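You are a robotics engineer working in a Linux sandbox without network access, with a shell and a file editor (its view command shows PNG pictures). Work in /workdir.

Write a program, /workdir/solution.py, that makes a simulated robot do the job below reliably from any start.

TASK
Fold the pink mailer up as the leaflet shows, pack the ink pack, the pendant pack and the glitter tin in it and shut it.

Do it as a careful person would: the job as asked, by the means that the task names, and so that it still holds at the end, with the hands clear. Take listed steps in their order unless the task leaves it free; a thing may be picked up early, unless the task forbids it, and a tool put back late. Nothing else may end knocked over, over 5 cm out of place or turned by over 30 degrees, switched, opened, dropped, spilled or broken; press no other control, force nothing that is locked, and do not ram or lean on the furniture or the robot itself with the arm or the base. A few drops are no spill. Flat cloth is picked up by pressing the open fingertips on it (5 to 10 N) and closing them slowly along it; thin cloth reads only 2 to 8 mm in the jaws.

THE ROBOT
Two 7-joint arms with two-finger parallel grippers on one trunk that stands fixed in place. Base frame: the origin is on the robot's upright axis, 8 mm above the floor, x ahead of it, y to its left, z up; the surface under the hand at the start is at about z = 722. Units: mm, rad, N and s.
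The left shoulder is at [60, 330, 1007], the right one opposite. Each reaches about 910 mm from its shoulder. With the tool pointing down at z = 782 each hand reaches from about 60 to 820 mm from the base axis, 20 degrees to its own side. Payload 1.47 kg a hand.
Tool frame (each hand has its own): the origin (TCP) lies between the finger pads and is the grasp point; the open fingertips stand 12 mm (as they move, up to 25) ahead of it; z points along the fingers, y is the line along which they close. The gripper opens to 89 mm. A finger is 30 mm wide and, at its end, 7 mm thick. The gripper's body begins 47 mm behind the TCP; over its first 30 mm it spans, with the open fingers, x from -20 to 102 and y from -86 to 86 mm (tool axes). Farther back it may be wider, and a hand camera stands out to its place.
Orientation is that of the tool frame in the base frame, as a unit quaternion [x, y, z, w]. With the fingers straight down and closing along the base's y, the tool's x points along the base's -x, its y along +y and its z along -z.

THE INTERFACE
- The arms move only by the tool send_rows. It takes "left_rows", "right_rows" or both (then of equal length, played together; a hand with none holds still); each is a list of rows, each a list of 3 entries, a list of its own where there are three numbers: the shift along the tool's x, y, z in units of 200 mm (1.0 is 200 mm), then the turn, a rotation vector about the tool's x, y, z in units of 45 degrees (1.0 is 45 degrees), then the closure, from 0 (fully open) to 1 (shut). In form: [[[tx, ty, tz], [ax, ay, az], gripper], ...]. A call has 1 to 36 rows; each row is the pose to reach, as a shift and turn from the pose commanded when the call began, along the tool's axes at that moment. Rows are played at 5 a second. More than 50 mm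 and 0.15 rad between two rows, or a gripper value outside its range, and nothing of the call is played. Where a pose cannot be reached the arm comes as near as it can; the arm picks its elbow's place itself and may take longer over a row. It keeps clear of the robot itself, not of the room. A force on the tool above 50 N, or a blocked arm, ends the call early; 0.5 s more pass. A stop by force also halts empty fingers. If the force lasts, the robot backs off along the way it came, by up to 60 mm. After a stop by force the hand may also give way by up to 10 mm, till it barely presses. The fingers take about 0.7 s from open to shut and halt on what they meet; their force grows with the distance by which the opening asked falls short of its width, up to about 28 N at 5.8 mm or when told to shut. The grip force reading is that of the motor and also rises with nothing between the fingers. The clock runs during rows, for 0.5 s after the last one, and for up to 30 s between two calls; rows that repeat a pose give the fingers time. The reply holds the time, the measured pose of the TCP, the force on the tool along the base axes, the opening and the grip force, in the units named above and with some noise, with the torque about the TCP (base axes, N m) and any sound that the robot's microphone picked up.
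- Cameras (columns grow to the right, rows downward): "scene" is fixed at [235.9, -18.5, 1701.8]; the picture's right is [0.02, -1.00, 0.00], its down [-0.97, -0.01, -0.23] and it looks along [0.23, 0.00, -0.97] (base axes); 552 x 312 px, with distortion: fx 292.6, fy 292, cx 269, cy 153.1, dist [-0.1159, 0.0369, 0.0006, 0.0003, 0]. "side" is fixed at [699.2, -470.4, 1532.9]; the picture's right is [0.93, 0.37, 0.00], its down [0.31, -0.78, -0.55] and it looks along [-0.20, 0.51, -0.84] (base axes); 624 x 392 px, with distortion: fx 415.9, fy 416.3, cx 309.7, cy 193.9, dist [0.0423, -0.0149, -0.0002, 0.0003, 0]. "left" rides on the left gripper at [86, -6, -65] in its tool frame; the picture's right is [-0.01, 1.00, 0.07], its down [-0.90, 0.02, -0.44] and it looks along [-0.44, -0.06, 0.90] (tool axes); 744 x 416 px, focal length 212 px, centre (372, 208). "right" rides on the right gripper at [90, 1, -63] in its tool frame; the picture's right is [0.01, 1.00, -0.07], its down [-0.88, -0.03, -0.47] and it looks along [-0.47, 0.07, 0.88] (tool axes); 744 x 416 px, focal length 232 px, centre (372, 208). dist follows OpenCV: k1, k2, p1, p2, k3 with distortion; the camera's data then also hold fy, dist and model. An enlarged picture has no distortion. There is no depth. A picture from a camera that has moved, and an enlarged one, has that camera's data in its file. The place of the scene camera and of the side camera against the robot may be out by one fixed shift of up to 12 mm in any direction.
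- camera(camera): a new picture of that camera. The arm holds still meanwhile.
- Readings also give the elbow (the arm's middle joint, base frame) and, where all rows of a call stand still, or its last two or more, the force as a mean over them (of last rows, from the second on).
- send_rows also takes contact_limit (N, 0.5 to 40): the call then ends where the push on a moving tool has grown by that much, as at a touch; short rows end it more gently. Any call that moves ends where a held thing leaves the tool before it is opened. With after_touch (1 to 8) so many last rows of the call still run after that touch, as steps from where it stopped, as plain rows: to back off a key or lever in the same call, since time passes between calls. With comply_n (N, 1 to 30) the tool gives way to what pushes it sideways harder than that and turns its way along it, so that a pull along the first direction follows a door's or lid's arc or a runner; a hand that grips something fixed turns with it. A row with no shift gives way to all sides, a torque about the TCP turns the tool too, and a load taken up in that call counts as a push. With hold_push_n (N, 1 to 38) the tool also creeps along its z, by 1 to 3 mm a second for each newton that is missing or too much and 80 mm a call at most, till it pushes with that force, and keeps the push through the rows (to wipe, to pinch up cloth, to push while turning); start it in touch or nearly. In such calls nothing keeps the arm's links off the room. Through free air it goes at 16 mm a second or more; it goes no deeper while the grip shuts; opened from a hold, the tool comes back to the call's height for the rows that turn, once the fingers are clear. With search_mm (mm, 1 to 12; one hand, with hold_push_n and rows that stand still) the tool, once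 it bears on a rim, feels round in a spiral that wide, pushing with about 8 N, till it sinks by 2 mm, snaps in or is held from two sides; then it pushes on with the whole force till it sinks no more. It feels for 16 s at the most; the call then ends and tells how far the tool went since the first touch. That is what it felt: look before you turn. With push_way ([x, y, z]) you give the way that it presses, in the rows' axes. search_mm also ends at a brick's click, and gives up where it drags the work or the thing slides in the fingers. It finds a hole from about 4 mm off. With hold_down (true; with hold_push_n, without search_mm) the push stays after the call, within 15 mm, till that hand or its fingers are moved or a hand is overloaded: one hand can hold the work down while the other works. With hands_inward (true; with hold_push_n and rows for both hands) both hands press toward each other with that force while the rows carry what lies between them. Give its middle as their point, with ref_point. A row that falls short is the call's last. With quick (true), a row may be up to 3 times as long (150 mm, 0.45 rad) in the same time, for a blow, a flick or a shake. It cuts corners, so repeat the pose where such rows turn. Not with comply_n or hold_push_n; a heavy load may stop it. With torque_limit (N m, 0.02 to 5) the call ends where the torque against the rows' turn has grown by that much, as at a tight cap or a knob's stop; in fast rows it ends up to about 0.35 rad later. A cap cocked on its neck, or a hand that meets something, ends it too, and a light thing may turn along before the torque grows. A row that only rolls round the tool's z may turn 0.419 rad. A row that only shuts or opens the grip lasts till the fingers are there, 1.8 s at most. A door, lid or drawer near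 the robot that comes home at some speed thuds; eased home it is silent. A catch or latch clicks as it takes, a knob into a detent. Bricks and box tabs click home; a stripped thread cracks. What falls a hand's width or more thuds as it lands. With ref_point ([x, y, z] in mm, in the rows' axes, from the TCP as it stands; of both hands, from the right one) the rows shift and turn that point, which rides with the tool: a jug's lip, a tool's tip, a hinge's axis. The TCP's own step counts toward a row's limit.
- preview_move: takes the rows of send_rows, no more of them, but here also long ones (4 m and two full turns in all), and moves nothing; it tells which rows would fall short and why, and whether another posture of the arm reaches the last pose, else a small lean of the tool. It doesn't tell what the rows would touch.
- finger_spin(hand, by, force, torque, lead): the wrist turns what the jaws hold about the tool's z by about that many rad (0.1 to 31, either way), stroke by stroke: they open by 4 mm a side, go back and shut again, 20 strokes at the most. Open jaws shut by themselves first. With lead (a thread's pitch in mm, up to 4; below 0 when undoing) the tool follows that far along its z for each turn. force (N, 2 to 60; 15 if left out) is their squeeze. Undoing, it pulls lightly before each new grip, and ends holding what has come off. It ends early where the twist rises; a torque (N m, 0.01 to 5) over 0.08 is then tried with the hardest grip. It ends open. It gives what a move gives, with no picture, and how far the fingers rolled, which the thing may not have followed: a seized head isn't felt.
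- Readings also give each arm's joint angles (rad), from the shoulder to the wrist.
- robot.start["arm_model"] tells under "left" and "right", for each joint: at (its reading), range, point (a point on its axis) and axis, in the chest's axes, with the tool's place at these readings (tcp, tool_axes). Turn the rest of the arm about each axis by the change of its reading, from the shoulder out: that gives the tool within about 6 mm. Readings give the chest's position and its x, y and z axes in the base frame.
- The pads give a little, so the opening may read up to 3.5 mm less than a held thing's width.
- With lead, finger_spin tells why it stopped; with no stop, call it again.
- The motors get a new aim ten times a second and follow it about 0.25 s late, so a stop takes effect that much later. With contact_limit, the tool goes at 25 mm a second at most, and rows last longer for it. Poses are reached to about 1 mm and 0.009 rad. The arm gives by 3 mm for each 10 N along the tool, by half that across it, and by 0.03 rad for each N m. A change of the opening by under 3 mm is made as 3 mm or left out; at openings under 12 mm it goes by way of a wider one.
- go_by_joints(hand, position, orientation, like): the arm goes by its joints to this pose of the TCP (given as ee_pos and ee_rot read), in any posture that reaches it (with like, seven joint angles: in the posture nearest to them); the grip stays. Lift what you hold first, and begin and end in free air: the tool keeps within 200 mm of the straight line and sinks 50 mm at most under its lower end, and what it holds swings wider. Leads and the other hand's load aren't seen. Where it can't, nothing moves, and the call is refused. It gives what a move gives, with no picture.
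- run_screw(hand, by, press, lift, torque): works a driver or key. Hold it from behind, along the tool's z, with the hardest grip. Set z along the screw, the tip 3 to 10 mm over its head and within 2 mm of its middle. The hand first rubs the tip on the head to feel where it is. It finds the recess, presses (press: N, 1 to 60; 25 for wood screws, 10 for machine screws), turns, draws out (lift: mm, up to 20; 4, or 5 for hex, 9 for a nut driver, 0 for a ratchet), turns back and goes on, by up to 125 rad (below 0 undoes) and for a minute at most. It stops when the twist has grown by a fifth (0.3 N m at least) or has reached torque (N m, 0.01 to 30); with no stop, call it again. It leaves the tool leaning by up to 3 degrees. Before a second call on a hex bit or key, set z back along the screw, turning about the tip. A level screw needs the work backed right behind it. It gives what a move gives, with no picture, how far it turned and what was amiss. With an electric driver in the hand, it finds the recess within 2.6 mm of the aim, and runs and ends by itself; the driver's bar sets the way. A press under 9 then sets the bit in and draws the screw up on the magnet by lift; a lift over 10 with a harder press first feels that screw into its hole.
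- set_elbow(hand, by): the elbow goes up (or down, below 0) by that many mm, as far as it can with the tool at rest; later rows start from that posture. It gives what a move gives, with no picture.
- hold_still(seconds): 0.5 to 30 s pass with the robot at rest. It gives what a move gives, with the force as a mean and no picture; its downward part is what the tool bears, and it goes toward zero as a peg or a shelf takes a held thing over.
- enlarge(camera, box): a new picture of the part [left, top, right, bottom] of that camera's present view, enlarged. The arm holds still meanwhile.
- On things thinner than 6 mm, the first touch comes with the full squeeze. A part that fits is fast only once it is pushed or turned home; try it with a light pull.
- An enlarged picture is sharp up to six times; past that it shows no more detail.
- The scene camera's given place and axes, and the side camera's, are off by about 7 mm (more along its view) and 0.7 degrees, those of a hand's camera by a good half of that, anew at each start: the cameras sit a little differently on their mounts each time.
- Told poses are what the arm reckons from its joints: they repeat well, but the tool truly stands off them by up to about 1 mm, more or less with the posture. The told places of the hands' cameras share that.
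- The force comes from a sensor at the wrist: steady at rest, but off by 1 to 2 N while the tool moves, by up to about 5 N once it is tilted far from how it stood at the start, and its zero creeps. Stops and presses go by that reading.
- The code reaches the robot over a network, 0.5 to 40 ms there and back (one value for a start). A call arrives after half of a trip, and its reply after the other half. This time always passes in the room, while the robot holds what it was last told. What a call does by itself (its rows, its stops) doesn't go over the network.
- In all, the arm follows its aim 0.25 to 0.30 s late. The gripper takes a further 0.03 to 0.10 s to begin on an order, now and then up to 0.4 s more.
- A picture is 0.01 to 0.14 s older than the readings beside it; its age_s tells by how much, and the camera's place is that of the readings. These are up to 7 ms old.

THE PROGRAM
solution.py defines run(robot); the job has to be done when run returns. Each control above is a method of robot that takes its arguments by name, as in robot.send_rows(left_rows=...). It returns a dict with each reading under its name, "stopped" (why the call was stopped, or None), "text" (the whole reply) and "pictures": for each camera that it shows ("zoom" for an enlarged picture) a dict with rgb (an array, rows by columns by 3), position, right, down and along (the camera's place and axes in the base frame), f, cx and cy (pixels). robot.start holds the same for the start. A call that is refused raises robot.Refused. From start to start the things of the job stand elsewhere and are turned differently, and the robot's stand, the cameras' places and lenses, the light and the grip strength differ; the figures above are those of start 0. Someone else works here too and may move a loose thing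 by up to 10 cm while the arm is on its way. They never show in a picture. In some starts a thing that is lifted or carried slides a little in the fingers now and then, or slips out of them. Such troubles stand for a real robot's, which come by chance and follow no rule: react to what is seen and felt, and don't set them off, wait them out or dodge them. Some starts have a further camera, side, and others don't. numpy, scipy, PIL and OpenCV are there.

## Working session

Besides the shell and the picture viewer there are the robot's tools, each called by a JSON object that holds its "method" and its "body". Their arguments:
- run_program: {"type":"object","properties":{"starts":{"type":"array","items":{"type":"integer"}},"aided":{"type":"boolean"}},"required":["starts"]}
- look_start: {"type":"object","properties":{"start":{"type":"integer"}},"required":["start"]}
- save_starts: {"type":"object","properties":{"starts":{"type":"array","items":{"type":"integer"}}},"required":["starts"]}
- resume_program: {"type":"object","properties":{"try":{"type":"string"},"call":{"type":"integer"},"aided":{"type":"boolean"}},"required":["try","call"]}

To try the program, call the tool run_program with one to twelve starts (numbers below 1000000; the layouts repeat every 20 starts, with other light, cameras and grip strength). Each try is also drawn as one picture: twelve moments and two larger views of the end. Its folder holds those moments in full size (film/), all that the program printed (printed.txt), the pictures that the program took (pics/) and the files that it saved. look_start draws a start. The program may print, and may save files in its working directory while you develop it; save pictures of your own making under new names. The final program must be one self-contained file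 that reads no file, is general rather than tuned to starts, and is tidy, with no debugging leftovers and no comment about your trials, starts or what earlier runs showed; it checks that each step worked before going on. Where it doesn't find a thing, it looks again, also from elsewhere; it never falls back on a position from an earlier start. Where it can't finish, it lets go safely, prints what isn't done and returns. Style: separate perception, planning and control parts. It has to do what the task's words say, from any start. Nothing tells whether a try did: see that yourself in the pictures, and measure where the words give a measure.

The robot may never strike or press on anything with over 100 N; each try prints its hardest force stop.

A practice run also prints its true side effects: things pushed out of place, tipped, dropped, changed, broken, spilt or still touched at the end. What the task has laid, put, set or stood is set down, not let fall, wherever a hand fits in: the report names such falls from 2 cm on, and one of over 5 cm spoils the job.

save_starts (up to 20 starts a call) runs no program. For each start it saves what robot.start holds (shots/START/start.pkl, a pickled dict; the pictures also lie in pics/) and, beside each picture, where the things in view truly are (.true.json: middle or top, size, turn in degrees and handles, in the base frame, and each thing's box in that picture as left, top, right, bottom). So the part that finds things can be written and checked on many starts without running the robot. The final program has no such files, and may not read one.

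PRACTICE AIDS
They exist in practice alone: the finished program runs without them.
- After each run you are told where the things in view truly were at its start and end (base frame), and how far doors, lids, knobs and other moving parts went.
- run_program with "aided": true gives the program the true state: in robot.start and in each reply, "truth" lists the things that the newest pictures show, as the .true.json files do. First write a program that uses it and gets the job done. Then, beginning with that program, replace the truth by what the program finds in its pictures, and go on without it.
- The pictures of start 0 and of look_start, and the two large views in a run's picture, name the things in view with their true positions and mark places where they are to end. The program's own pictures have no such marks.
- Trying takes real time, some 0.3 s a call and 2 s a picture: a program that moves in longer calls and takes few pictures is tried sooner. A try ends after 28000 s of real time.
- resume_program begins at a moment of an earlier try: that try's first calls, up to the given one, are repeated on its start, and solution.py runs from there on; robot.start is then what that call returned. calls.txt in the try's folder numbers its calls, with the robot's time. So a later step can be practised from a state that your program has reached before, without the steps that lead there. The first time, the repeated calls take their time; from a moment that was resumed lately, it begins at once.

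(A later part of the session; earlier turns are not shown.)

{"method": "run_program", "body": {"starts": [317,1019,1004,1016,1013,1018,1012,1005], "aided": true}}

```text
start 317: the program ran to its end; ended at 571 s after 424 calls; force stops 0; side effects: none; picture: runs/065_start317/film.png
truly, at the start (base frame, mm): pink mailer middle [429.0, -114.0, 733.0], turned -78.0 degrees; ink pack middle [609.0, -369.0, 740.0], turned -159.0 degrees; pink mailer inside top [432.0, -113.0, 734.0], turned -78.0 degrees; pendant pack middle [710.0, 153.0, 739.0], turned 107.0 degrees; glitter tin middle [482.0, 176.0, 740.0], turned 16.0 degrees; pink mailer right wall top middle [466.0, -295.0, 733.0], turned to 0.0 degrees (shut 90.0, open 0.0); pink mailer right inner wall middle [473.0, -331.0, 733.0], turned to 0.0 degrees (shut 90.0, open 0.0); pink mailer right outer wall middle [458.0, -258.0, 733.0], turned to 0.0 degrees (shut 90.0, open 0.0); pink mailer right front ear middle [355.0, -274.0, 733.0], turned to -0.0 degrees (shut 90.0, open 0.0); pink mailer left inner wall middle [384.0, 103.0, 733.0], turned to 0.0 degrees (shut 90.0, open 0.0); pink mailer left wall top middle [391.0, 67.0, 733.0], turned to 0.0 degrees (shut 90.0, open 0.0); pink mailer left back ear middle [502.0, 46.0, 733.0], turned to 0.0 degrees (shut 90.0, open 0.0); pink mailer left outer wall middle [399.0, 31.0, 733.0], turned to 0.0 degrees (shut 90.0, open 0.0); pink mailer right back ear middle [559.0, -233.0, 733.0], turned to 0.0 degrees (shut 90.0, open 0.0); pink mailer front wall middle [325.0, -135.0, 733.0], turned to 0.0 degrees (shut 90.0, open 0.0); pink mailer left lid wing middle [610.0, 54.0, 733.0], turned to 0.0 degrees (shut 90.0, open 0.0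)
truly, at the end (base frame, mm): pink mailer middle [462.0, -100.0, 733.0], turned -84.0 degrees; ink pack middle [459.0, -137.0, 743.0], turned -174.0 degrees; pink mailer inside top [466.0, -99.0, 734.0], turned -84.0 degrees; pendant pack middle [488.0, -62.0, 742.0], turned -174.0 degrees; glitter tin middle [429.0, -65.0, 743.0], turned 81.0 degrees; pink mailer left wall top middle [450.0, 10.0, 801.0], turned to 87.4 degrees (shut 90.0, open 0.0); pink mailer right wall top middle [474.0, -209.0, 801.0], turned to 90.3 degrees (shut 90.0, open 0.0); pink mailer left outer wall middle [450.0, 13.0, 767.0], turned to 89.6 degrees (shut 90.0, open 0.0); pink mailer right outer wall middle [474.0, -213.0, 767.0], turned to 89.6 degrees (shut 90.0, open 0.0); pink mailer left front ear middle [411.0, 5.0, 766.0], turned to 89.6 degrees (shut 90.0, open 0.0); pink mailer right front ear middle [434.0, -214.0, 766.0], turned to 89.6 degrees (shut 90.0, open 0.0); pink mailer left inner wall middle [451.0, 6.0, 768.0], turned to 91.9 degrees (shut 90.0, open 0.0); pink mailer left lid wing middle [451.0, -2.0, 773.0], turned to 97.3 degrees (shut 90.0, open 0.0); pink mailer right inner wall middle [473.0, -206.0, 767.0], turned to 89.1 degrees (shut 90.0, open 0.0); pink mailer right lid wing middle [472.0, -198.0, 773.0], turned to 97.3 degrees (shut 90.0, open 0.0); pink mailer left back ear middle [488.0, 14.0, 765.0], turned to 89.6 degrees (shut 90.0, open 0.0)
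truly, parts that move: pink mailer right wall top turns from 90 (shut) to 0 (open) degrees: 0 at the start, -0.2 to 90.4 on the way, 90.3 at the end; pink mailer right inner wall turns from 90 (shut) to 0 (open) degrees: 0 at the start, 0 to 107.2 on the way, 89.1 at the end; pink mailer right outer wall turns from 90 (shut) to 0 (open) degrees: 0 at the start, 0 to 90.4 on the way, 89.6 at the end; pink mailer right front ear turns from 90 (shut) to 0 (open) degrees: -0 at the start, -9.1 to 169.6 on the way, 89.6 at the end; pink mailer left inner wall turns from 90 (shut) to 0 (open) degrees: 0 at the start, 0 to 108.8 on the way, 91.9 at the end; pink mailer left wall top turns from 90 (shut) to 0 (open) degrees: 0 at the start, 0 to 89 on the way, 87.4 at the end; pink mailer left back ear turns from 90 (shut) to 0 (open) degrees: 0 at the start, -10.2 to 163.9 on the way, 89.6 at the end; pink mailer left outer wall turns from 90 (shut) to 0 (open) degrees: 0 at the start, 0 to 90.4 on the way, 89.6 at the end
The mailer is folded, packed and shut.

start 1019: the program ran to its end; ended at 566 s after 430 calls; force stops 0; side effects: none; picture: runs/065_start1019/film.png
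truly, at the start (base frame, mm): pink mailer middle [446.0, -35.0, 736.0], turned -88.0 degrees; ink pack middle [499.0, -387.0, 743.0], turned 1.0 degrees; pink mailer inside top [450.0, -34.0, 738.0], turned -88.0 degrees; pendant pack middle [751.0, 112.0, 743.0], turned 158.0 degrees; glitter tin middle [629.0, 166.0, 743.0], turned -111.0 degrees; pink mailer left outer wall middle [442.0, 113.0, 736.0], turned to 0.0 degrees (shut 90.0, open 0.0); pink mailer left wall top middle [441.0, 150.0, 736.0], turned to 0.0 degrees (shut 90.0, open 0.0); pink mailer left inner wall middle [439.0, 187.0, 736.0], turned to 0.0 degrees (shut 90.0, open 0.0); pink mailer left back ear middle [546.0, 111.0, 736.0], turned to 0.0 degrees (shut 90.0, open 0.0); pink mailer left front ear middle [338.0, 105.0, 736.0], turned to -0.0 degrees (shut 90.0, open 0.0); pink mailer back wall middle [552.0, -31.0, 736.0], turned to -0.0 degrees (shut 90.0, open 0.0); pink mailer front wall middle [341.0, -38.0, 736.0], turned to 0.0 degrees (shut 90.0, open 0.0); pink mailer right wall top middle [451.0, -219.0, 736.0], turned to 0.0 degrees (shut 90.0, open 0.0); pink mailer right outer wall middle [450.0, -182.0, 736.0], turned to 0.0 degrees (shut 90.0, open 0.0); pink mailer right inner wall middle [452.0, -256.0, 736.0], turned to 0.0 degrees (shut 90.0, open 0.0); pink mailer right front ear middle [346.0, -180.0, 736.0], turned to -0.0 degrees (shut 90.0, open 0.0)
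truly, at the end (base frame, mm): pink mailer middle [467.0, -26.0, 736.0], turned -87.0 degrees; ink pack middle [463.0, -62.0, 746.0], turned 3.0 degrees; pink mailer inside top [471.0, -26.0, 738.0], turned -87.0 degrees; pendant pack middle [496.0, 11.0, 746.0], turned -176.0 degrees; glitter tin middle [437.0, 10.0, 746.0], turned -3.0 degrees; pink mailer right wall top middle [474.0, -136.0, 804.0], turned to 91.7 degrees (shut 90.0, open 0.0); pink mailer left wall top middle [461.0, 84.0, 804.0], turned to 88.8 degrees (shut 90.0, open 0.0); pink mailer right outer wall middle [474.0, -139.0, 771.0], turned to 89.6 degrees (shut 90.0, open 0.0); pink mailer right front ear middle [434.0, -138.0, 770.0], turned to 89.6 degrees (shut 90.0, open 0.0); pink mailer right inner wall middle [473.0, -132.0, 771.0], turned to 87.7 degrees (shut 90.0, open 0.0); pink mailer right lid wing middle [472.0, -125.0, 776.0], turned to 97.1 degrees (shut 90.0, open 0.0); pink mailer left outer wall middle [460.0, 87.0, 771.0], turned to 89.6 degrees (shut 90.0, open 0.0); pink mailer left front ear middle [421.0, 82.0, 770.0], turned to 89.6 degrees (shut 90.0, open 0.0); pink mailer left inner wall middle [461.0, 80.0, 771.0], turned to 90.6 degrees (shut 90.0, open 0.0); pink mailer left lid wing middle [461.0, 71.0, 777.0], turned to 100.6 degrees (shut 90.0, open 0.0); pink mailer right back ear middle [512.0, -134.0, 769.0], turned to 89.6 degrees (shut 90.0, open 0.0)
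truly, parts that move: pink mailer left outer wall turns from 90 (shut) to 0 (open) degrees: 0 at the start, 0 to 90.4 on the way, 89.6 at the end; pink mailer left wall top turns from 90 (shut) to 0 (open) degrees: 0 at the start, 0 to 90 on the way, 88.8 at the end; pink mailer left inner wall turns from 90 (shut) to 0 (open) degrees: 0 at the start, 0 to 106.6 on the way, 90.6 at the end; pink mailer left back ear turns from 90 (shut) to 0 (open) degrees: 0 at the start, -9.4 to 162.9 on the way, 89.6 at the end; pink mailer left front ear turns from 90 (shut) to 0 (open) degrees: -0 at the start, -12.2 to 169.8 on the way, 89.6 at the end; pink mailer back wall turns from 90 (shut) to 0 (open) degrees: -0 at the start, -0 to 142.4 on the way, 91.1 at the end; pink mailer front wall turns from 90 (shut) to 0 (open) degrees: 0 at the start, 0 to 141.7 on the way, 89.2 at the end; pink mailer right wall top turns from 90 (shut) to 0 (open) degrees: 0 at the start, -0.2 to 91.7 on the way, 91.7 at the end
The mailer is folded, packed and shut.

start 1004: the program ran to its end; ended at 587 s after 435 calls; force stops 0; side effects: none; picture: runs/065_start1004/film.png
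truly, at the start (base frame, mm): pink mailer middle [388.0, 39.0, 727.0], turned -99.0 degrees; ink pack middle [688.0, -196.0, 735.0], turned -159.0 degrees; pink mailer inside top [392.0, 39.0, 729.0], turned -99.0 degrees; pendant pack middle [757.0, 174.0, 734.0], turned -101.0 degrees; glitter tin middle [656.0, 224.0, 734.0], turned -130.0 degrees; pink mailer right back ear middle [468.0, -118.0, 727.0], turned to 0.0 degrees (shut 90.0, open 0.0); pink mailer right outer wall middle [365.0, -106.0, 727.0], turned to 0.0 degrees (shut 90.0, open 0.0); pink mailer right wall top middle [359.0, -143.0, 727.0], turned to 0.0 degrees (shut 90.0, open 0.0); pink mailer right inner wall middle [353.0, -179.0, 727.0], turned to 0.0 degrees (shut 90.0, open 0.0); pink mailer right lid wing middle [576.0, -121.0, 727.0], turned to 0.0 degrees (shut 90.0, open 0.0); pink mailer back wall middle [493.0, 22.0, 727.0], turned to -0.0 degrees (shut 90.0, open 0.0); pink mailer lid middle [595.0, 6.0, 727.0], turned to -0.0 degrees (shut 90.0, open 0.0); pink mailer right front ear middle [263.0, -84.0, 727.0], turned to -0.0 degrees (shut 90.0, open 0.0); pink mailer left outer wall middle [412.0, 185.0, 727.0], turned to 0.0 degrees (shut 90.0, open 0.0); pink mailer front wall middle [285.0, 56.0, 727.0], turned to 0.0 degrees (shut 90.0, open 0.0); pink mailer left wall top middle [418.0, 222.0, 727.0], turned to 0.0 degrees (shut 90.0, open 0.0)
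truly, at the end (base frame, mm): pink mailer middle [442.0, 28.0, 727.0], turned -94.0 degrees; ink pack middle [435.0, -8.0, 738.0], turned 176.0 degrees; pink mailer inside top [446.0, 28.0, 729.0], turned -94.0 degrees; pendant pack middle [473.0, 58.0, 737.0], turned -94.0 degrees; glitter tin middle [415.0, 66.0, 737.0], turned -120.0 degrees; pink mailer right wall top middle [434.0, -82.0, 796.0], turned to 81.9 degrees (shut 90.0, open 0.0); pink mailer left wall top middle [450.0, 138.0, 795.0], turned to 93.0 degrees (shut 90.0, open 0.0); pink mailer left outer wall middle [451.0, 141.0, 762.0], turned to 89.6 degrees (shut 90.0, open 0.0); pink mailer right outer wall middle [434.0, -85.0, 762.0], turned to 89.7 degrees (shut 90.0, open 0.0); pink mailer right front ear middle [395.0, -79.0, 761.0], turned to 89.6 degrees (shut 90.0, open 0.0); pink mailer left front ear middle [411.0, 141.0, 761.0], turned to 89.6 degrees (shut 90.0, open 0.0); pink mailer left inner wall middle [450.0, 134.0, 762.0], turned to 86.4 degrees (shut 90.0, open 0.0); pink mailer right inner wall middle [434.0, -78.0, 763.0], turned to 97.4 degrees (shut 90.0, open 0.0); pink mailer left lid wing middle [449.0, 127.0, 768.0], turned to 97.0 degrees (shut 90.0, open 0.0); pink mailer right lid wing middle [434.0, -70.0, 768.0], turned to 98.6 degrees (shut 90.0, open 0.0); pink mailer left back ear middle [489.0, 135.0, 760.0], turned to 89.6 degrees (shut 90.0, open 0.0)
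truly, parts that move: pink mailer right back ear turns from 90 (shut) to 0 (open) degrees: 0 at the start, -10.6 to 164.3 on the way, 89.6 at the end; pink mailer right outer wall turns from 90 (shut) to 0 (open) degrees: 0 at the start, 0 to 90.4 on the way, 89.7 at the end; pink mailer right wall top turns from 90 (shut) to 0 (open) degrees: 0 at the start, 0 to 92 on the way, 81.9 at the end; pink mailer right inner wall turns from 90 (shut) to 0 (open) degrees: 0 at the start, 0 to 109.8 on the way, 97.4 at the end; pink mailer right lid wing turns from 90 (shut) to 0 (open) degrees: 0 at the start, 0 to 166.3 on the way, 98.6 at the end; pink mailer back wall turns from 90 (shut) to 0 (open) degrees: -0 at the start, -0 to 143 on the way, 91.1 at the end; pink mailer lid turns from 90 (shut) to 0 (open) degrees: -0 at the start, -1.5 to 90.8 on the way, 90.8 at the end; pink mailer right front ear turns from 90 (shut) to 0 (open) degrees: -0 at the start, -11.7 to 170.5 on the way, 89.6 at the end
The mailer is folded, packed and shut.

start 1016: the program ran to its end; ended at 577 s after 430 calls; force stops 0; side effects: none; picture: runs/065_start1016/film.png
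truly, at the start (base frame, mm): pink mailer middle [356.0, -7.0, 725.0], turned -91.0 degrees; ink pack middle [666.0, -235.0, 732.0], turned -160.0 degrees; pink mailer inside top [360.0, -7.0, 726.0], turned -91.0 degrees; pendant pack middle [704.0, 206.0, 732.0], turned 21.0 degrees; glitter tin middle [727.0, 114.0, 731.0], turned 80.0 degrees; pink mailer right back ear middle [457.0, -152.0, 725.0], turned to 0.0 degrees (shut 90.0, open 0.0); pink mailer right outer wall middle [353.0, -155.0, 725.0], turned to 0.0 degrees (shut 90.0, open 0.0); pink mailer right wall top middle [352.0, -192.0, 725.0], turned to 0.0 degrees (shut 90.0, open 0.0); pink mailer right inner wall middle [351.0, -229.0, 725.0], turned to 0.0 degrees (shut 90.0, open 0.0); pink mailer right lid wing middle [564.0, -139.0, 725.0], turned to 0.0 degrees (shut 90.0, open 0.0); pink mailer back wall middle [461.0, -9.0, 725.0], turned to -0.0 degrees (shut 90.0, open 0.0); pink mailer left inner wall middle [360.0, 214.0, 725.0], turned to 0.0 degrees (shut 90.0, open 0.0); pink mailer left wall top middle [359.0, 178.0, 725.0], turned to 0.0 degrees (shut 90.0, open 0.0); pink mailer left back ear middle [463.0, 133.0, 725.0], turned to 0.0 degrees (shut 90.0, open 0.0); pink mailer left outer wall middle [359.0, 140.0, 725.0], turned to 0.0 degrees (shut 90.0, open 0.0); pink mailer lid middle [565.0, -11.0, 725.0], turned to -0.0 degrees (shut 90.0, open 0.0)
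truly, at the end (base frame, mm): pink mailer middle [408.0, -10.0, 725.0], turned -93.0 degrees; ink pack middle [401.0, -48.0, 735.0], turned 177.0 degrees; pink mailer inside top [412.0, -10.0, 726.0], turned -93.0 degrees; pendant pack middle [436.0, 23.0, 735.0], turned -2.0 degrees; glitter tin middle [379.0, 26.0, 734.0], turned -176.0 degrees; pink mailer left wall top middle [413.0, 100.0, 793.0], turned to 91.8 degrees (shut 90.0, open 0.0); pink mailer right wall top middle [402.0, -120.0, 793.0], turned to 89.5 degrees (shut 90.0, open 0.0); pink mailer left outer wall middle [413.0, 104.0, 759.0], turned to 89.6 degrees (shut 90.0, open 0.0); pink mailer left front ear middle [374.0, 102.0, 758.0], turned to 89.6 degrees (shut 90.0, open 0.0); pink mailer left inner wall middle [413.0, 97.0, 759.0], turned to 87.6 degrees (shut 90.0, open 0.0); pink mailer left lid wing middle [412.0, 89.0, 765.0], turned to 97.9 degrees (shut 90.0, open 0.0); pink mailer right front ear middle [363.0, -118.0, 758.0], turned to 89.6 degrees (shut 90.0, open 0.0); pink mailer right outer wall middle [402.0, -123.0, 759.0], turned to 89.6 degrees (shut 90.0, open 0.0); pink mailer left back ear middle [451.0, 99.0, 757.0], turned to 89.6 degrees (shut 90.0, open 0.0); pink mailer right inner wall middle [403.0, -116.0, 760.0], turned to 89.9 degrees (shut 90.0, open 0.0); pink mailer right lid wing middle [402.0, -108.0, 765.0], turned to 98.4 degrees (shut 90.0, open 0.0)
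truly, parts that move: pink mailer right back ear turns from 90 (shut) to 0 (open) degrees: 0 at the start, -11.4 to 162.3 on the way, 89.6 at the end; pink mailer right outer wall turns from 90 (shut) to 0 (open) degrees: 0 at the start, 0 to 90.4 on the way, 89.6 at the end; pink mailer right wall top turns from 90 (shut) to 0 (open) degrees: 0 at the start, 0 to 90.9 on the way, 89.5 at the end; pink mailer right inner wall turns from 90 (shut) to 0 (open) degrees: 0 at the start, 0 to 101.8 on the way, 89.9 at the end; pink mailer right lid wing turns from 90 (shut) to 0 (open) degrees: 0 at the start, 0 to 165.3 on the way, 98.4 at the end; pink mailer back wall turns from 90 (shut) to 0 (open) degrees: -0 at the start, -0 to 143.4 on the way, 91.1 at the end; pink mailer left inner wall turns from 90 (shut) to 0 (open) degrees: 0 at the start, 0 to 107.8 on the way, 87.6 at the end; pink mailer left wall top turns from 90 (shut) to 0 (open) degrees: 0 at the start, -0.2 to 92.7 on the way, 91.8 at the end
The mailer is folded, packed and shut.

start 1013: the program ran to its end; ended at 581 s after 417 calls; force stops 0; side effects: none; picture: runs/065_start1013/film.png
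truly, at the start (base frame, mm): pink mailer middle [475.0, -31.0, 737.0], turned -79.0 degrees; ink pack middle [670.0, -209.0, 744.0], turned -164.0 degrees; pink mailer inside top [479.0, -30.0, 738.0], turned -79.0 degrees; pendant pack middle [688.0, 220.0, 744.0], turned -32.0 degrees; glitter tin middle [581.0, 197.0, 743.0], turned -97.0 degrees; pink mailer right front ear middle [399.0, -190.0, 737.0], turned to -0.0 degrees (shut 90.0, open 0.0); pink mailer right outer wall middle [502.0, -176.0, 737.0], turned to 0.0 degrees (shut 90.0, open 0.0); pink mailer right wall top middle [509.0, -213.0, 737.0], turned to 0.0 degrees (shut 90.0, open 0.0); pink mailer front wall middle [372.0, -51.0, 737.0], turned to 0.0 degrees (shut 90.0, open 0.0); pink mailer right inner wall middle [516.0, -249.0, 737.0], turned to 0.0 degrees (shut 90.0, open 0.0); pink mailer left inner wall middle [435.0, 187.0, 737.0], turned to 0.0 degrees (shut 90.0, open 0.0); pink mailer left wall top middle [441.0, 151.0, 737.0], turned to 0.0 degrees (shut 90.0, open 0.0); pink mailer left outer wall middle [448.0, 114.0, 737.0], turned to 0.0 degrees (shut 90.0, open 0.0); pink mailer right back ear middle [604.0, -152.0, 737.0], turned to 0.0 degrees (shut 90.0, open 0.0); pink mailer back wall middle [579.0, -12.0, 737.0], turned to -0.0 degrees (shut 90.0, open 0.0); pink mailer left front ear middle [347.0, 90.0, 737.0], turned to -0.0 degrees (shut 90.0, open 0.0)
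truly, at the end (base frame, mm): pink mailer middle [476.0, -27.0, 737.0], turned -86.0 degrees; ink pack middle [473.0, -64.0, 747.0], turned -175.0 degrees; pink mailer inside top [480.0, -27.0, 738.0], turned -86.0 degrees; pendant pack middle [503.0, 10.0, 747.0], turned 5.0 degrees; glitter tin middle [445.0, 7.0, 746.0], turned -77.0 degrees; pink mailer right wall top middle [483.0, -137.0, 805.0], turned to 92.6 degrees (shut 90.0, open 0.0); pink mailer left wall top middle [468.0, 83.0, 805.0], turned to 87.3 degrees (shut 90.0, open 0.0); pink mailer right outer wall middle [484.0, -140.0, 771.0], turned to 89.6 degrees (shut 90.0, open 0.0); pink mailer right front ear middle [444.0, -140.0, 770.0], turned to 89.6 degrees (shut 90.0, open 0.0); pink mailer left outer wall middle [468.0, 86.0, 771.0], turned to 89.6 degrees (shut 90.0, open 0.0); pink mailer left front ear middle [428.0, 80.0, 770.0], turned to 89.6 degrees (shut 90.0, open 0.0); pink mailer right inner wall middle [483.0, -133.0, 771.0], turned to 86.8 degrees (shut 90.0, open 0.0); pink mailer right lid wing middle [482.0, -125.0, 777.0], turned to 98.0 degrees (shut 90.0, open 0.0); pink mailer left inner wall middle [468.0, 79.0, 772.0], turned to 92.1 degrees (shut 90.0, open 0.0); pink mailer left lid wing middle [468.0, 71.0, 777.0], turned to 97.3 degrees (shut 90.0, open 0.0); pink mailer right back ear middle [522.0, -134.0, 769.0], turned to 89.6 degrees (shut 90.0, open 0.0)
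truly, parts that move: pink mailer right front ear turns from 90 (shut) to 0 (open) degrees: -0 at the start, -11.9 to 169 on the way, 89.6 at the end; pink mailer right outer wall turns from 90 (shut) to 0 (open) degrees: 0 at the start, -0.1 to 90.4 on the way, 89.6 at the end; pink mailer right wall top turns from 90 (shut) to 0 (open) degrees: 0 at the start, -0.2 to 92.7 on the way, 92.6 at the end; pink mailer front wall turns from 90 (shut) to 0 (open) degrees: 0 at the start, 0 to 141.5 on the way, 89.2 at the end; pink mailer right inner wall turns from 90 (shut) to 0 (open) degrees: 0 at the start, 0 to 109.4 on the way, 86.8 at the end; pink mailer left inner wall turns from 90 (shut) to 0 (open) degrees: 0 at the start, 0 to 109.4 on the way, 92.1 at the end; pink mailer left wall top turns from 90 (shut) to 0 (open) degrees: 0 at the start, 0 to 88.9 on the way, 87.3 at the end; pink mailer left outer wall turns from 90 (shut) to 0 (open) degrees: 0 at the start, 0 to 90.4 on the way, 89.6 at the end
The mailer is folded, packed and shut.

start 1018: the program ran to its end; ended at 574 s after 423 calls; force stops 0; side effects: none; picture: runs/065_start1018/film.png
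truly, at the start (base frame, mm): pink mailer middle [420.0, 79.0, 729.0], turned -124.0 degrees; ink pack middle [449.0, -224.0, 736.0], turned 21.0 degrees; pink mailer inside top [424.0, 77.0, 730.0], turned -124.0 degrees; pendant pack middle [739.0, 175.0, 735.0], turned -66.0 degrees; glitter tin middle [655.0, 209.0, 736.0], turned 89.0 degrees; pink mailer left front ear middle [415.0, 255.0, 729.0], turned to -0.0 degrees (shut 90.0, open 0.0); pink mailer left wall top middle [525.0, 231.0, 729.0], turned to 0.0 degrees (shut 90.0, open 0.0); pink mailer left outer wall middle [504.0, 200.0, 729.0], turned to 0.0 degrees (shut 90.0, open 0.0); pink mailer left inner wall middle [546.0, 261.0, 729.0], turned to 0.0 degrees (shut 90.0, open 0.0); pink mailer right back ear middle [426.0, -98.0, 729.0], turned to 0.0 degrees (shut 90.0, open 0.0); pink mailer right lid wing middle [522.0, -146.0, 729.0], turned to 0.0 degrees (shut 90.0, open 0.0); pink mailer right outer wall middle [337.0, -43.0, 729.0], turned to 0.0 degrees (shut 90.0, open 0.0); pink mailer back wall middle [507.0, 19.0, 729.0], turned to -0.0 degrees (shut 90.0, open 0.0); pink mailer right wall top middle [316.0, -74.0, 729.0], turned to 0.0 degrees (shut 90.0, open 0.0); pink mailer left back ear middle [587.0, 137.0, 729.0], turned to 0.0 degrees (shut 90.0, open 0.0); pink mailer front wall middle [333.0, 138.0, 729.0], turned to 0.0 degrees (shut 90.0, open 0.0)
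truly, at the end (base frame, mm): pink mailer middle [452.0, 55.0, 729.0], turned -94.0 degrees; ink pack middle [444.0, 19.0, 739.0], turned -4.0 degrees; pink mailer inside top [456.0, 55.0, 730.0], turned -94.0 degrees; pendant pack middle [483.0, 85.0, 738.0], turned -4.0 degrees; glitter tin middle [427.0, 92.0, 739.0], turned 130.0 degrees; pink mailer left wall top middle [460.0, 165.0, 797.0], turned to 90.6 degrees (shut 90.0, open 0.0); pink mailer right wall top middle [444.0, -55.0, 797.0], turned to 88.1 degrees (shut 90.0, open 0.0); pink mailer left outer wall middle [460.0, 169.0, 763.0], turned to 89.6 degrees (shut 90.0, open 0.0); pink mailer left front ear middle [420.0, 168.0, 762.0], turned to 89.6 degrees (shut 90.0, open 0.0); pink mailer right outer wall middle [444.0, -58.0, 763.0], turned to 89.6 degrees (shut 90.0, open 0.0); pink mailer left inner wall middle [459.0, 161.0, 763.0], turned to 88.8 degrees (shut 90.0, open 0.0); pink mailer right front ear middle [405.0, -52.0, 762.0], turned to 89.6 degrees (shut 90.0, open 0.0); pink mailer left lid wing middle [458.0, 154.0, 769.0], turned to 97.4 degrees (shut 90.0, open 0.0); pink mailer right inner wall middle [445.0, -51.0, 764.0], turned to 91.3 degrees (shut 90.0, open 0.0); pink mailer right lid wing middle [444.0, -42.0, 769.0], turned to 100.5 degrees (shut 90.0, open 0.0); pink mailer left back ear middle [498.0, 162.0, 761.0], turned to 89.6 degrees (shut 90.0, open 0.0)
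truly, parts that move: pink mailer left front ear turns from 90 (shut) to 0 (open) degrees: -0 at the start, -6.9 to 171.1 on the way, 89.6 at the end; pink mailer left wall top turns from 90 (shut) to 0 (open) degrees: 0 at the start, -0.3 to 90.8 on the way, 90.6 at the end; pink mailer left outer wall turns from 90 (shut) to 0 (open) degrees: 0 at the start, -0.1 to 90.4 on the way, 89.6 at the end; pink mailer left inner wall turns from 90 (shut) to 0 (open) degrees: 0 at the start, 0 to 108.3 on the way, 88.8 at the end; pink mailer right back ear turns from 90 (shut) to 0 (open) degrees: 0 at the start, -11.6 to 164.3 on the way, 89.6 at the end; pink mailer right lid wing turns from 90 (shut) to 0 (open) degrees: 0 at the start, 0 to 169.4 on the way, 100.5 at the end; pink mailer right outer wall turns from 90 (shut) to 0 (open) degrees: 0 at the start, 0 to 90.4 on the way, 89.6 at the end; pink mailer back wall turns from 90 (shut) to 0 (open) degrees: -0 at the start, -0 to 143.5 on the way, 91.1 at the end
The mailer is folded, packed and shut.

start 1012: the program ran to its end; ended at 324 s after 229 calls; force stops 2, the hardest at 52 N; side effects: none; picture: runs/065_start1012/film.png
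truly, at the start (base frame, mm): pink mailer middle [407.0, 116.0, 737.0], turned -109.0 degrees; ink pack middle [611.0, -226.0, 744.0], turned 167.0 degrees; pink mailer inside top [411.0, 114.0, 738.0], turned -109.0 degrees; pendant pack middle [766.0, 129.0, 744.0], turned -89.0 degrees; glitter tin middle [607.0, 272.0, 743.0], turned -94.0 degrees; pink mailer left inner wall middle [481.0, 325.0, 737.0], turned to 0.0 degrees (shut 90.0, open 0.0); pink mailer left wall top middle [469.0, 290.0, 737.0], turned to 0.0 degrees (shut 90.0, open 0.0); pink mailer right back ear middle [458.0, -53.0, 737.0], turned to 0.0 degrees (shut 90.0, open 0.0); pink mailer left outer wall middle [456.0, 255.0, 737.0], turned to 0.0 degrees (shut 90.0, open 0.0); pink mailer right wall top middle [346.0, -59.0, 737.0], turned to 0.0 degrees (shut 90.0, open 0.0); pink mailer right inner wall middle [334.0, -94.0, 737.0], turned to 0.0 degrees (shut 90.0, open 0.0); pink mailer right lid wing middle [564.0, -75.0, 737.0], turned to 0.0 degrees (shut 90.0, open 0.0); pink mailer right outer wall middle [358.0, -24.0, 737.0], turned to 0.0 degrees (shut 90.0, open 0.0); pink mailer left back ear middle [553.0, 215.0, 737.0], turned to 0.0 degrees (shut 90.0, open 0.0); pink mailer left front ear middle [356.0, 285.0, 737.0], turned to -0.0 degrees (shut 90.0, open 0.0); pink mailer back wall middle [507.0, 80.0, 737.0], turned to -0.0 degrees (shut 90.0, open 0.0)
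truly, at the end (base frame, mm): pink mailer middle [411.0, 113.0, 737.0], turned -104.0 degrees; ink pack middle [611.0, -226.0, 744.0], turned 167.0 degrees; pink mailer inside top [414.0, 112.0, 738.0], turned -104.0 degrees; pendant pack middle [766.0, 130.0, 744.0], turned -89.0 degrees; glitter tin middle [607.0, 272.0, 743.0], turned -94.0 degrees; pink mailer left inner wall middle [442.0, 237.0, 817.0], turned to 33.3 degrees (shut 90.0, open 0.0); pink mailer right wall top middle [384.0, 6.0, 805.0], turned to 87.6 degrees (shut 90.0, open 0.0); pink mailer left front ear middle [399.0, 231.0, 770.0], turned to 87.0 degrees (shut 90.0, open 0.0); pink mailer left wall top middle [448.0, 264.0, 793.0], turned to 56.6 degrees (shut 90.0, open 0.0); pink mailer right front ear middle [345.0, 16.0, 770.0], turned to 89.6 degrees (shut 90.0, open 0.0); pink mailer left outer wall middle [443.0, 244.0, 763.0], turned to 51.1 degrees (shut 90.0, open 0.0); pink mailer right inner wall middle [385.0, 10.0, 771.0], turned to 91.8 degrees (shut 90.0, open 0.0); pink mailer right outer wall middle [383.0, 3.0, 771.0], turned to 89.6 degrees (shut 90.0, open 0.0); pink mailer right lid wing middle [455.0, -30.0, 876.0], turned to 1.2 degrees (shut 90.0, open 0.0); pink mailer left lid wing middle [517.0, 218.0, 876.0], turned to 0.0 degrees (shut 90.0, open 0.0); pink mailer front wall middle [341.0, 131.0, 770.0], turned to 88.9 degrees (shut 90.0, open 0.0)
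truly, parts that move: pink mailer left inner wall turns from 90 (shut) to 0 (open) degrees: 0 at the start, 0 to 63.7 on the way, 33.3 at the end; pink mailer left wall top turns from 90 (shut) to 0 (open) degrees: 0 at the start, -0.2 to 98.2 on the way, 56.6 at the end; pink mailer right back ear turns from 90 (shut) to 0 (open) degrees: 0 at the start, -11 to 162.1 on the way, 89.6 at the end; pink mailer left outer wall turns from 90 (shut) to 0 (open) degrees: 0 at the start, 0 to 90.4 on the way, 51.1 at the end; pink mailer right wall top turns from 90 (shut) to 0 (open) degrees: 0 at the start, 0 to 88.2 on the way, 87.6 at the end; pink mailer right inner wall turns from 90 (shut) to 0 (open) degrees: 0 at the start, 0 to 109.2 on the way, 91.8 at the end; pink mailer right lid wing turns from 90 (shut) to 0 (open) degrees: 0 at the start, 0 to 1.5 on the way, 1.2 at the end; pink mailer right outer wall turns from 90 (shut) to 0 (open) degrees: 0 at the start, 0 to 90.4 on the way, 89.6 at the end
Stopped while locking the second side wall: stopped in row 5 (left hand): the force on the tool passed its limit at 50 N (the readings are from after the stop); the commanded pose is now the measured one.
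Not done: locking the second side wall, packing the things, bending the flap and the wings, shutting the lid

start 1005: the program ran to its end; ended at 547 s after 411 calls; force stops 0; side effects: none; picture: runs/065_start1005/film.png
truly, at the start (base frame, mm): pink mailer middle [405.0, -71.0, 737.0], turned -91.0 degrees; ink pack middle [552.0, -334.0, 744.0], turned -53.0 degrees; pink mailer inside top [409.0, -71.0, 738.0], turned -91.0 degrees; pendant pack middle [633.0, 235.0, 744.0], turned 128.0 degrees; glitter tin middle [505.0, 194.0, 744.0], turned -177.0 degrees; pink mailer right back ear middle [508.0, -214.0, 737.0], turned to 0.0 degrees (shut 90.0, open 0.0); pink mailer right lid wing middle [615.0, -200.0, 737.0], turned to 0.0 degrees (shut 90.0, open 0.0); pink mailer right inner wall middle [403.0, -292.0, 737.0], turned to 0.0 degrees (shut 90.0, open 0.0); pink mailer right wall top middle [403.0, -255.0, 737.0], turned to 0.0 degrees (shut 90.0, open 0.0); pink mailer left inner wall middle [407.0, 151.0, 737.0], turned to 0.0 degrees (shut 90.0, open 0.0); pink mailer right outer wall middle [403.0, -218.0, 737.0], turned to 0.0 degrees (shut 90.0, open 0.0); pink mailer left wall top middle [406.0, 114.0, 737.0], turned to 0.0 degrees (shut 90.0, open 0.0); pink mailer left outer wall middle [406.0, 77.0, 737.0], turned to 0.0 degrees (shut 90.0, open 0.0); pen pot middle [715.0, -533.0, 784.0], turned 142.0 degrees; pink mailer left back ear middle [510.0, 71.0, 737.0], turned to 0.0 degrees (shut 90.0, open 0.0); pink mailer left front ear middle [302.0, 73.0, 737.0], turned to -0.0 degrees (shut 90.0, open 0.0)
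truly, at the end (base frame, mm): pink mailer middle [443.0, -69.0, 737.0], turned -85.0 degrees; ink pack middle [436.0, -106.0, 747.0], turned -175.0 degrees; pink mailer inside top [447.0, -69.0, 738.0], turned -85.0 degrees; pendant pack middle [470.0, -31.0, 747.0], turned -175.0 degrees; glitter tin middle [411.0, -33.0, 747.0], turned -125.0 degrees; pink mailer right wall top middle [452.0, -179.0, 805.0], turned to 91.4 degrees (shut 90.0, open 0.0); pink mailer left wall top middle [434.0, 41.0, 805.0], turned to 89.0 degrees (shut 90.0, open 0.0); pink mailer right outer wall middle [453.0, -182.0, 771.0], turned to 89.6 degrees (shut 90.0, open 0.0); pink mailer right front ear middle [413.0, -182.0, 770.0], turned to 89.6 degrees (shut 90.0, open 0.0); pink mailer right inner wall middle [452.0, -175.0, 771.0], turned to 88.0 degrees (shut 90.0, open 0.0); pink mailer right lid wing middle [451.0, -167.0, 777.0], turned to 98.6 degrees (shut 90.0, open 0.0); pink mailer left front ear middle [395.0, 37.0, 770.0], turned to 89.6 degrees (shut 90.0, open 0.0); pink mailer left outer wall middle [434.0, 44.0, 771.0], turned to 89.6 degrees (shut 90.0, open 0.0); pink mailer right back ear middle [491.0, -176.0, 769.0], turned to 89.6 degrees (shut 90.0, open 0.0); pink mailer left lid wing middle [434.0, 30.0, 777.0], turned to 95.9 degrees (shut 90.0, open 0.0); pink mailer left inner wall middle [434.0, 37.0, 771.0], turned to 90.4 degrees (shut 90.0, open 0.0)
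truly, parts that move: pink mailer right back ear turns from 90 (shut) to 0 (open) degrees: 0 at the start, -9.6 to 164 on the way, 89.6 at the end; pink mailer right lid wing turns from 90 (shut) to 0 (open) degrees: 0 at the start, -11.1 to 170 on the way, 98.6 at the end; pink mailer right inner wall turns from 90 (shut) to 0 (open) degrees: 0 at the start, 0 to 109.3 on the way, 88 at the end; pink mailer right wall top turns from 90 (shut) to 0 (open) degrees: 0 at the start, -0.2 to 98.4 on the way, 91.4 at the end; pink mailer left inner wall turns from 90 (shut) to 0 (open) degrees: 0 at the start, 0 to 109.6 on the way, 90.4 at the end; pink mailer right outer wall turns from 90 (shut) to 0 (open) degrees: 0 at the start, -0.1 to 90.4 on the way, 89.6 at the end; pink mailer left wall top turns from 90 (shut) to 0 (open) degrees: 0 at the start, 0 to 90.8 on the way, 89 at the end; pink mailer left outer wall turns from 90 (shut) to 0 (open) degrees: 0 at the start, 0 to 90.4 on the way, 89.6 at the end
The mailer is folded, packed and shut.
```

```bash
cd /workdir; rm -rf src_065; cp -r src src_065; python3 dev/lg.py 065_start1012 5 8 -a | cut -c1-220 | tail -75; grep -n "def side_raise" -A48 src/30_planning.py
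```

```text
##### 065_start1012
== 5 raising the side walls call 157 t=202.2 first=right
#158 crease_side l 15,295,90 F -0,1,0 oF -0,0,5
#159 crease_side r -71,50,56 F 0,0,0 gap 2.8
#160 crease_side l 9,244,10 F -0,1,0
#161 crease_side r -70,45,38 e 1.0,-0.2,1.6 F 0,3,5 gap 2.8
#161 crease_side l 10,243,20 F 0,2,0 oF 0,3,5
#162 crease_side l -20,107,114 F 0,2,1 oF 0,0,4
#163 crease_side l -10,239,190 F -0,0,0 oF 1,1,6
#166 LOOK crease_side c0.87 406,118,734 -14.3 err -0.9,0.4 -0.3 BW=61/59 LOW=43/40
#167 raise_side_walls l -60,170,140 F -0,1,0 oF 0,2,6
#168 leave_front_wall r -74,44,36 F 1,-0,-0 gap 44.0
#169 leave_front_wall r -88,70,107 F 1,-0,0 gap 44.0
#172 LOOK leave_front_wall c0.83 407,117,735 -14.0 err -0.2,0.6 0.0 FW=69/68 BW=61
#173 raise_side_walls r -10,239,191 F 1,-0,0 gap 44.0
#174 grip_front_wall l -91,45,39 F -0,1,1 gap 43.5
#175 grip_front_wall l -71,45,39 e 0.0,-0.1,3.1 F -3,1,10 gap 2.8
#178 LOOK grip_front_wall c0.88 406,117,734 -14.1 err -1.3,1.0 -0.1 FW=91/90 BW=59/59
#179 crease_side r 15,295,90 F 1,-0,0 oF -3,1,10
#180 crease_side l -71,50,56 F -0,1,1 gap 2.8
#181 crease_side r 10,244,11 F 2,2,0
#182 crease_side l -70,45,39 e 1.2,0.4,2.7 F -2,1,11 gap 3.2
#182 crease_side r 10,243,20 F 0,2,-0 oF -2,1,11
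#183 crease_side r -20,106,114 F 1,2,-0 oF -2,1,11
#184 crease_side r -10,241,190 F 1,-0,-0 oF -1,2,8
#187 LOOK crease_side c0.87 406,118,734 -14.2 err -1.1,0.5 -0.2 BW=61/60 ROW=42/41
== 6 locking the first side wall call 187 t=245.0 first=right
#188 leave_front_wall l -73,44,36 F -0,0,0 gap 44.0
#189 leave_front_wall l -88,70,108 F -0,1,1 gap 44.0
#192 LOOK leave_front_wall c0.85 406,117,735 -14.2 err -0.6,0.1 -0.2 FW=69/68 BW=60
#193 lock_first_side l 0,113,70 F -0,0,0
#194 lock_first_side l 0,111,59 e 0.1,-0.6,2.7 F -0,-0,5 gap 66.5
#195 lock_first_side l 1,112,54 e 0.7,-0.4,-2.6 F -0,-0,5 gap 68.0
#198 LOOK lock_first_side c0.84 407,117,735 -14.4 err -0.2,-0.2 -0.4 FW=89/89 BW=81/80
#199 start_roll r 10,234,44 F 1,-0,0 oF -2,-0,9
#200 start_roll r -21,118,114 F 1,1,0 oF -4,0,11
#201 start_roll r -15,90,82 F 0,1,2 gap 68.0 oF -4,0,11
#202 lock_first_side l -2,112,47 e 0.2,0.0,-13.3 F -1,-0,6 gap 68.0
#203 finish_roll r -22,104,23 e 0.6,-4.1,4.5 F 0,-4,9 gap 22.8 oF -0,0,7
#204 pinch_side_wall r -22,111,24 e 0.4,2.1,-0.6 F 2,-2,8 gap 9.5 oF -0,0,7
#205 seat_inner_wall r -22,113,21 e 0.0,3.3,-3.9 F 1,-2,1 gap 12.8 oF -0,0,7  heard: click, click
#206 seat_inner_wall r -2,111,26 F -0,1,0 gap 12.8 oF 0,0,7
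#207 seat_inner_wall r -3,112,25 e 0.1,1.6,-0.8 F 1,2,0 gap 10.5 oF -0,1,7
#208 seat_inner_wall r -4,111,15 e -0.5,0.7,10.0 F -1,8,23 gap 11.2 oF -0,1,6
#209 seat_inner_wall r -4,109,26 F 1,-0,-0 gap 35.2 oF -0,1,6
#212 LOOK finish_roll c0.61 408,113,735 -14.2 err -1.4,-0.9 -0.2
#213 grip_side_wall r -16,110,34 F 1,-2,0 gap 9.5 oF -0,-0,6
#214 lock_first_side l -5,115,67 e -1.8,-0.0,-4.1 F 0,0,-0 gap 64.8 stopped in row 3 (left hand): LEFT
#215 lock_first_side l -3,115,71 F 0,0,0 gap 64.8
#216 lock_first_side l -4,115,80 F -0,1,0 gap 64.8
#217 lock_first_side l -10,240,190 F -0,0,0
== 7 locking the second side wall call 217 t=297.0 first=right
#220 LOOK lock_second_side c0.81 409,114,735 -14.0 err -0.7,1.3 -0.0 FW=89/89 BW=93/87 L=-9/-0
#221 start_roll l 10,244,23 F -0,1,1
#222 start_roll l -21,117,115 F 0,1,0
#223 start_roll l -15,91,82 F 1,2,2 gap 68.5
#224 finish_roll l -20,100,22 e 2.4,-7.5,3.4 F -10,4,29 gap 26.8 stopped in row 33 (left hand): the force on the tool passed its limit at 52 N (the readings are from afte
#225 finish_roll l -19,100,21 e 3.4,-7.7,2.2 F -12,5,31 gap 26.8 stopped in row 5 (left hand): the force on the tool passed its limit at 50 N (the readings are from after
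"solution.py", line 1437, in finish_roll
hand.go(*(side_roll(angle) for angle in steps(70, 175, 5)), step=4, swing=2)
<run_path>.Trouble: stopped in row 5 (left hand): the force on the tool passed its limit at 50 N (the readings are from after the stop); the commanded pose is now the mea
#226  l -19,100,20 F 0,-1,0 gap 38.8  stops so far: 2, the hardest at 52 N
#227  l -54,102,125 F -0,0,-0 gap 38.5  stops so far: 2, the hardest at 52 N
#228  r -15,111,34 F 1,-0,0 gap 21.5  stops so far: 2, the hardest at 52 N
#229  r -53,110,138 F 1,0,-0 gap 21.5  stops so far: 2, the hardest at 52 N
144:def side_raise(angle):
145-    """Shut fingers under the far end of the side flap, the wrist off the shoulder and the camera off the wing."""
146-    u, out, forward = (ramp(angle, (35, first), (80, last)) for first, last in ((15, -25), (32, 42), (-20, 18)))
147-    axes, reach, wedge = lean(0, out, forward), 128, 90 - out - angle
148-    point, normal = spot("left inner", u, FLOOR_V + reach, {"left outer": angle})
149-    point += normal * (CARD / 2 + max(0, (141 - reach) * sin(wedge) / cos(wedge)))
150-    point += axes[:, 2] * 10 + axes[:, 1] * 13 * np.sign(axes[:, 1] @ normal)
151-    return moved(Pose(point, axes, 0), back=max(0, (point[2] - 11) / axes[2, 2]))
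152-
153-
154-UNDER_FLAP = moved(side_raise(20), w=-9)      # so far in that the flap's edge can't catch on the fingertips
155-
156-
157-def inner_finger_at(v, w, gap, out=0):
158-    axes = lean(0, out, 18)
159-    return by_finger(vec(-22, v, w + 15 * abs(axes[2, 0])), axes, gap, -V)
160-
161-
162-def side_roll(angle):
163-    """One finger rolls the inner wall over by this angle while the other backs the outer wall."""
164-    ledge = min(95, max(angle / 2, angle - 14))
165-    reach, out = ramp(angle, (90, 50), (150, 56)), ramp(angle, (40, 42), (90, 25), (130, 0))
166-    off = CARD / 2 + max(0, 6 * cos(angle + out))
167-    v = FLOOR_V - LEDGE * sin(ledge) - reach * sin(angle) + off * cos(angle)
168-    w = RIM + LEDGE * cos(ledge) + reach * cos(angle) + off * sin(angle)
169-    if angle < 70:
170-        return inner_finger_at(v, w, ramp(angle, (0, 0), (50, 65), (70, 72)), out)
171-    return inner_finger_at(v, w, (SIDE_FACE + ramp(angle, (85, 8), (110, 1), (180, 0)) - v) / cos(out), out)
172-
173-
174-def side_pinch(width, gap):
175-    return moved(inner_finger_at(SIDE_FACE - width, 19, width), gap=gap)
176-
177-
178-SIDE_GRIP = at(-3, SIDE_FACE - SIDE_WALL / 2, 26, lean(0, 0, 27), 0)
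179-SIDE_HOLD = at(-16, SIDE_FACE - SIDE_WALL / 2, 34, lean(0, 0, 20), 0)
180-OVER_SIDE = moved(SIDE_HOLD, u=-10, w=65, gap=35)
181-
182-
183-def on_ears(height, gap, u=0):
184-    """Open fingertips on the top edges of one side's ears: pressing them stands both walls up."""
185-    return at(u, 112, height - setback(gap), lean(90), gap)
186-
187-
188-def flap_fork(angle, gap, lid=90):
189-    """Jaws from the side round the tuck flap; lid is the lid's slope."""
190-    crease = vec(FLOOR_U + 2.4 - LID * cos(lid), 0, RIM + LID * sin(lid))
191-    return swung(Pose(crease + (0, 68, 30), lean(90, 75), gap), crease, V, lid - 90 - angle)
192-
```

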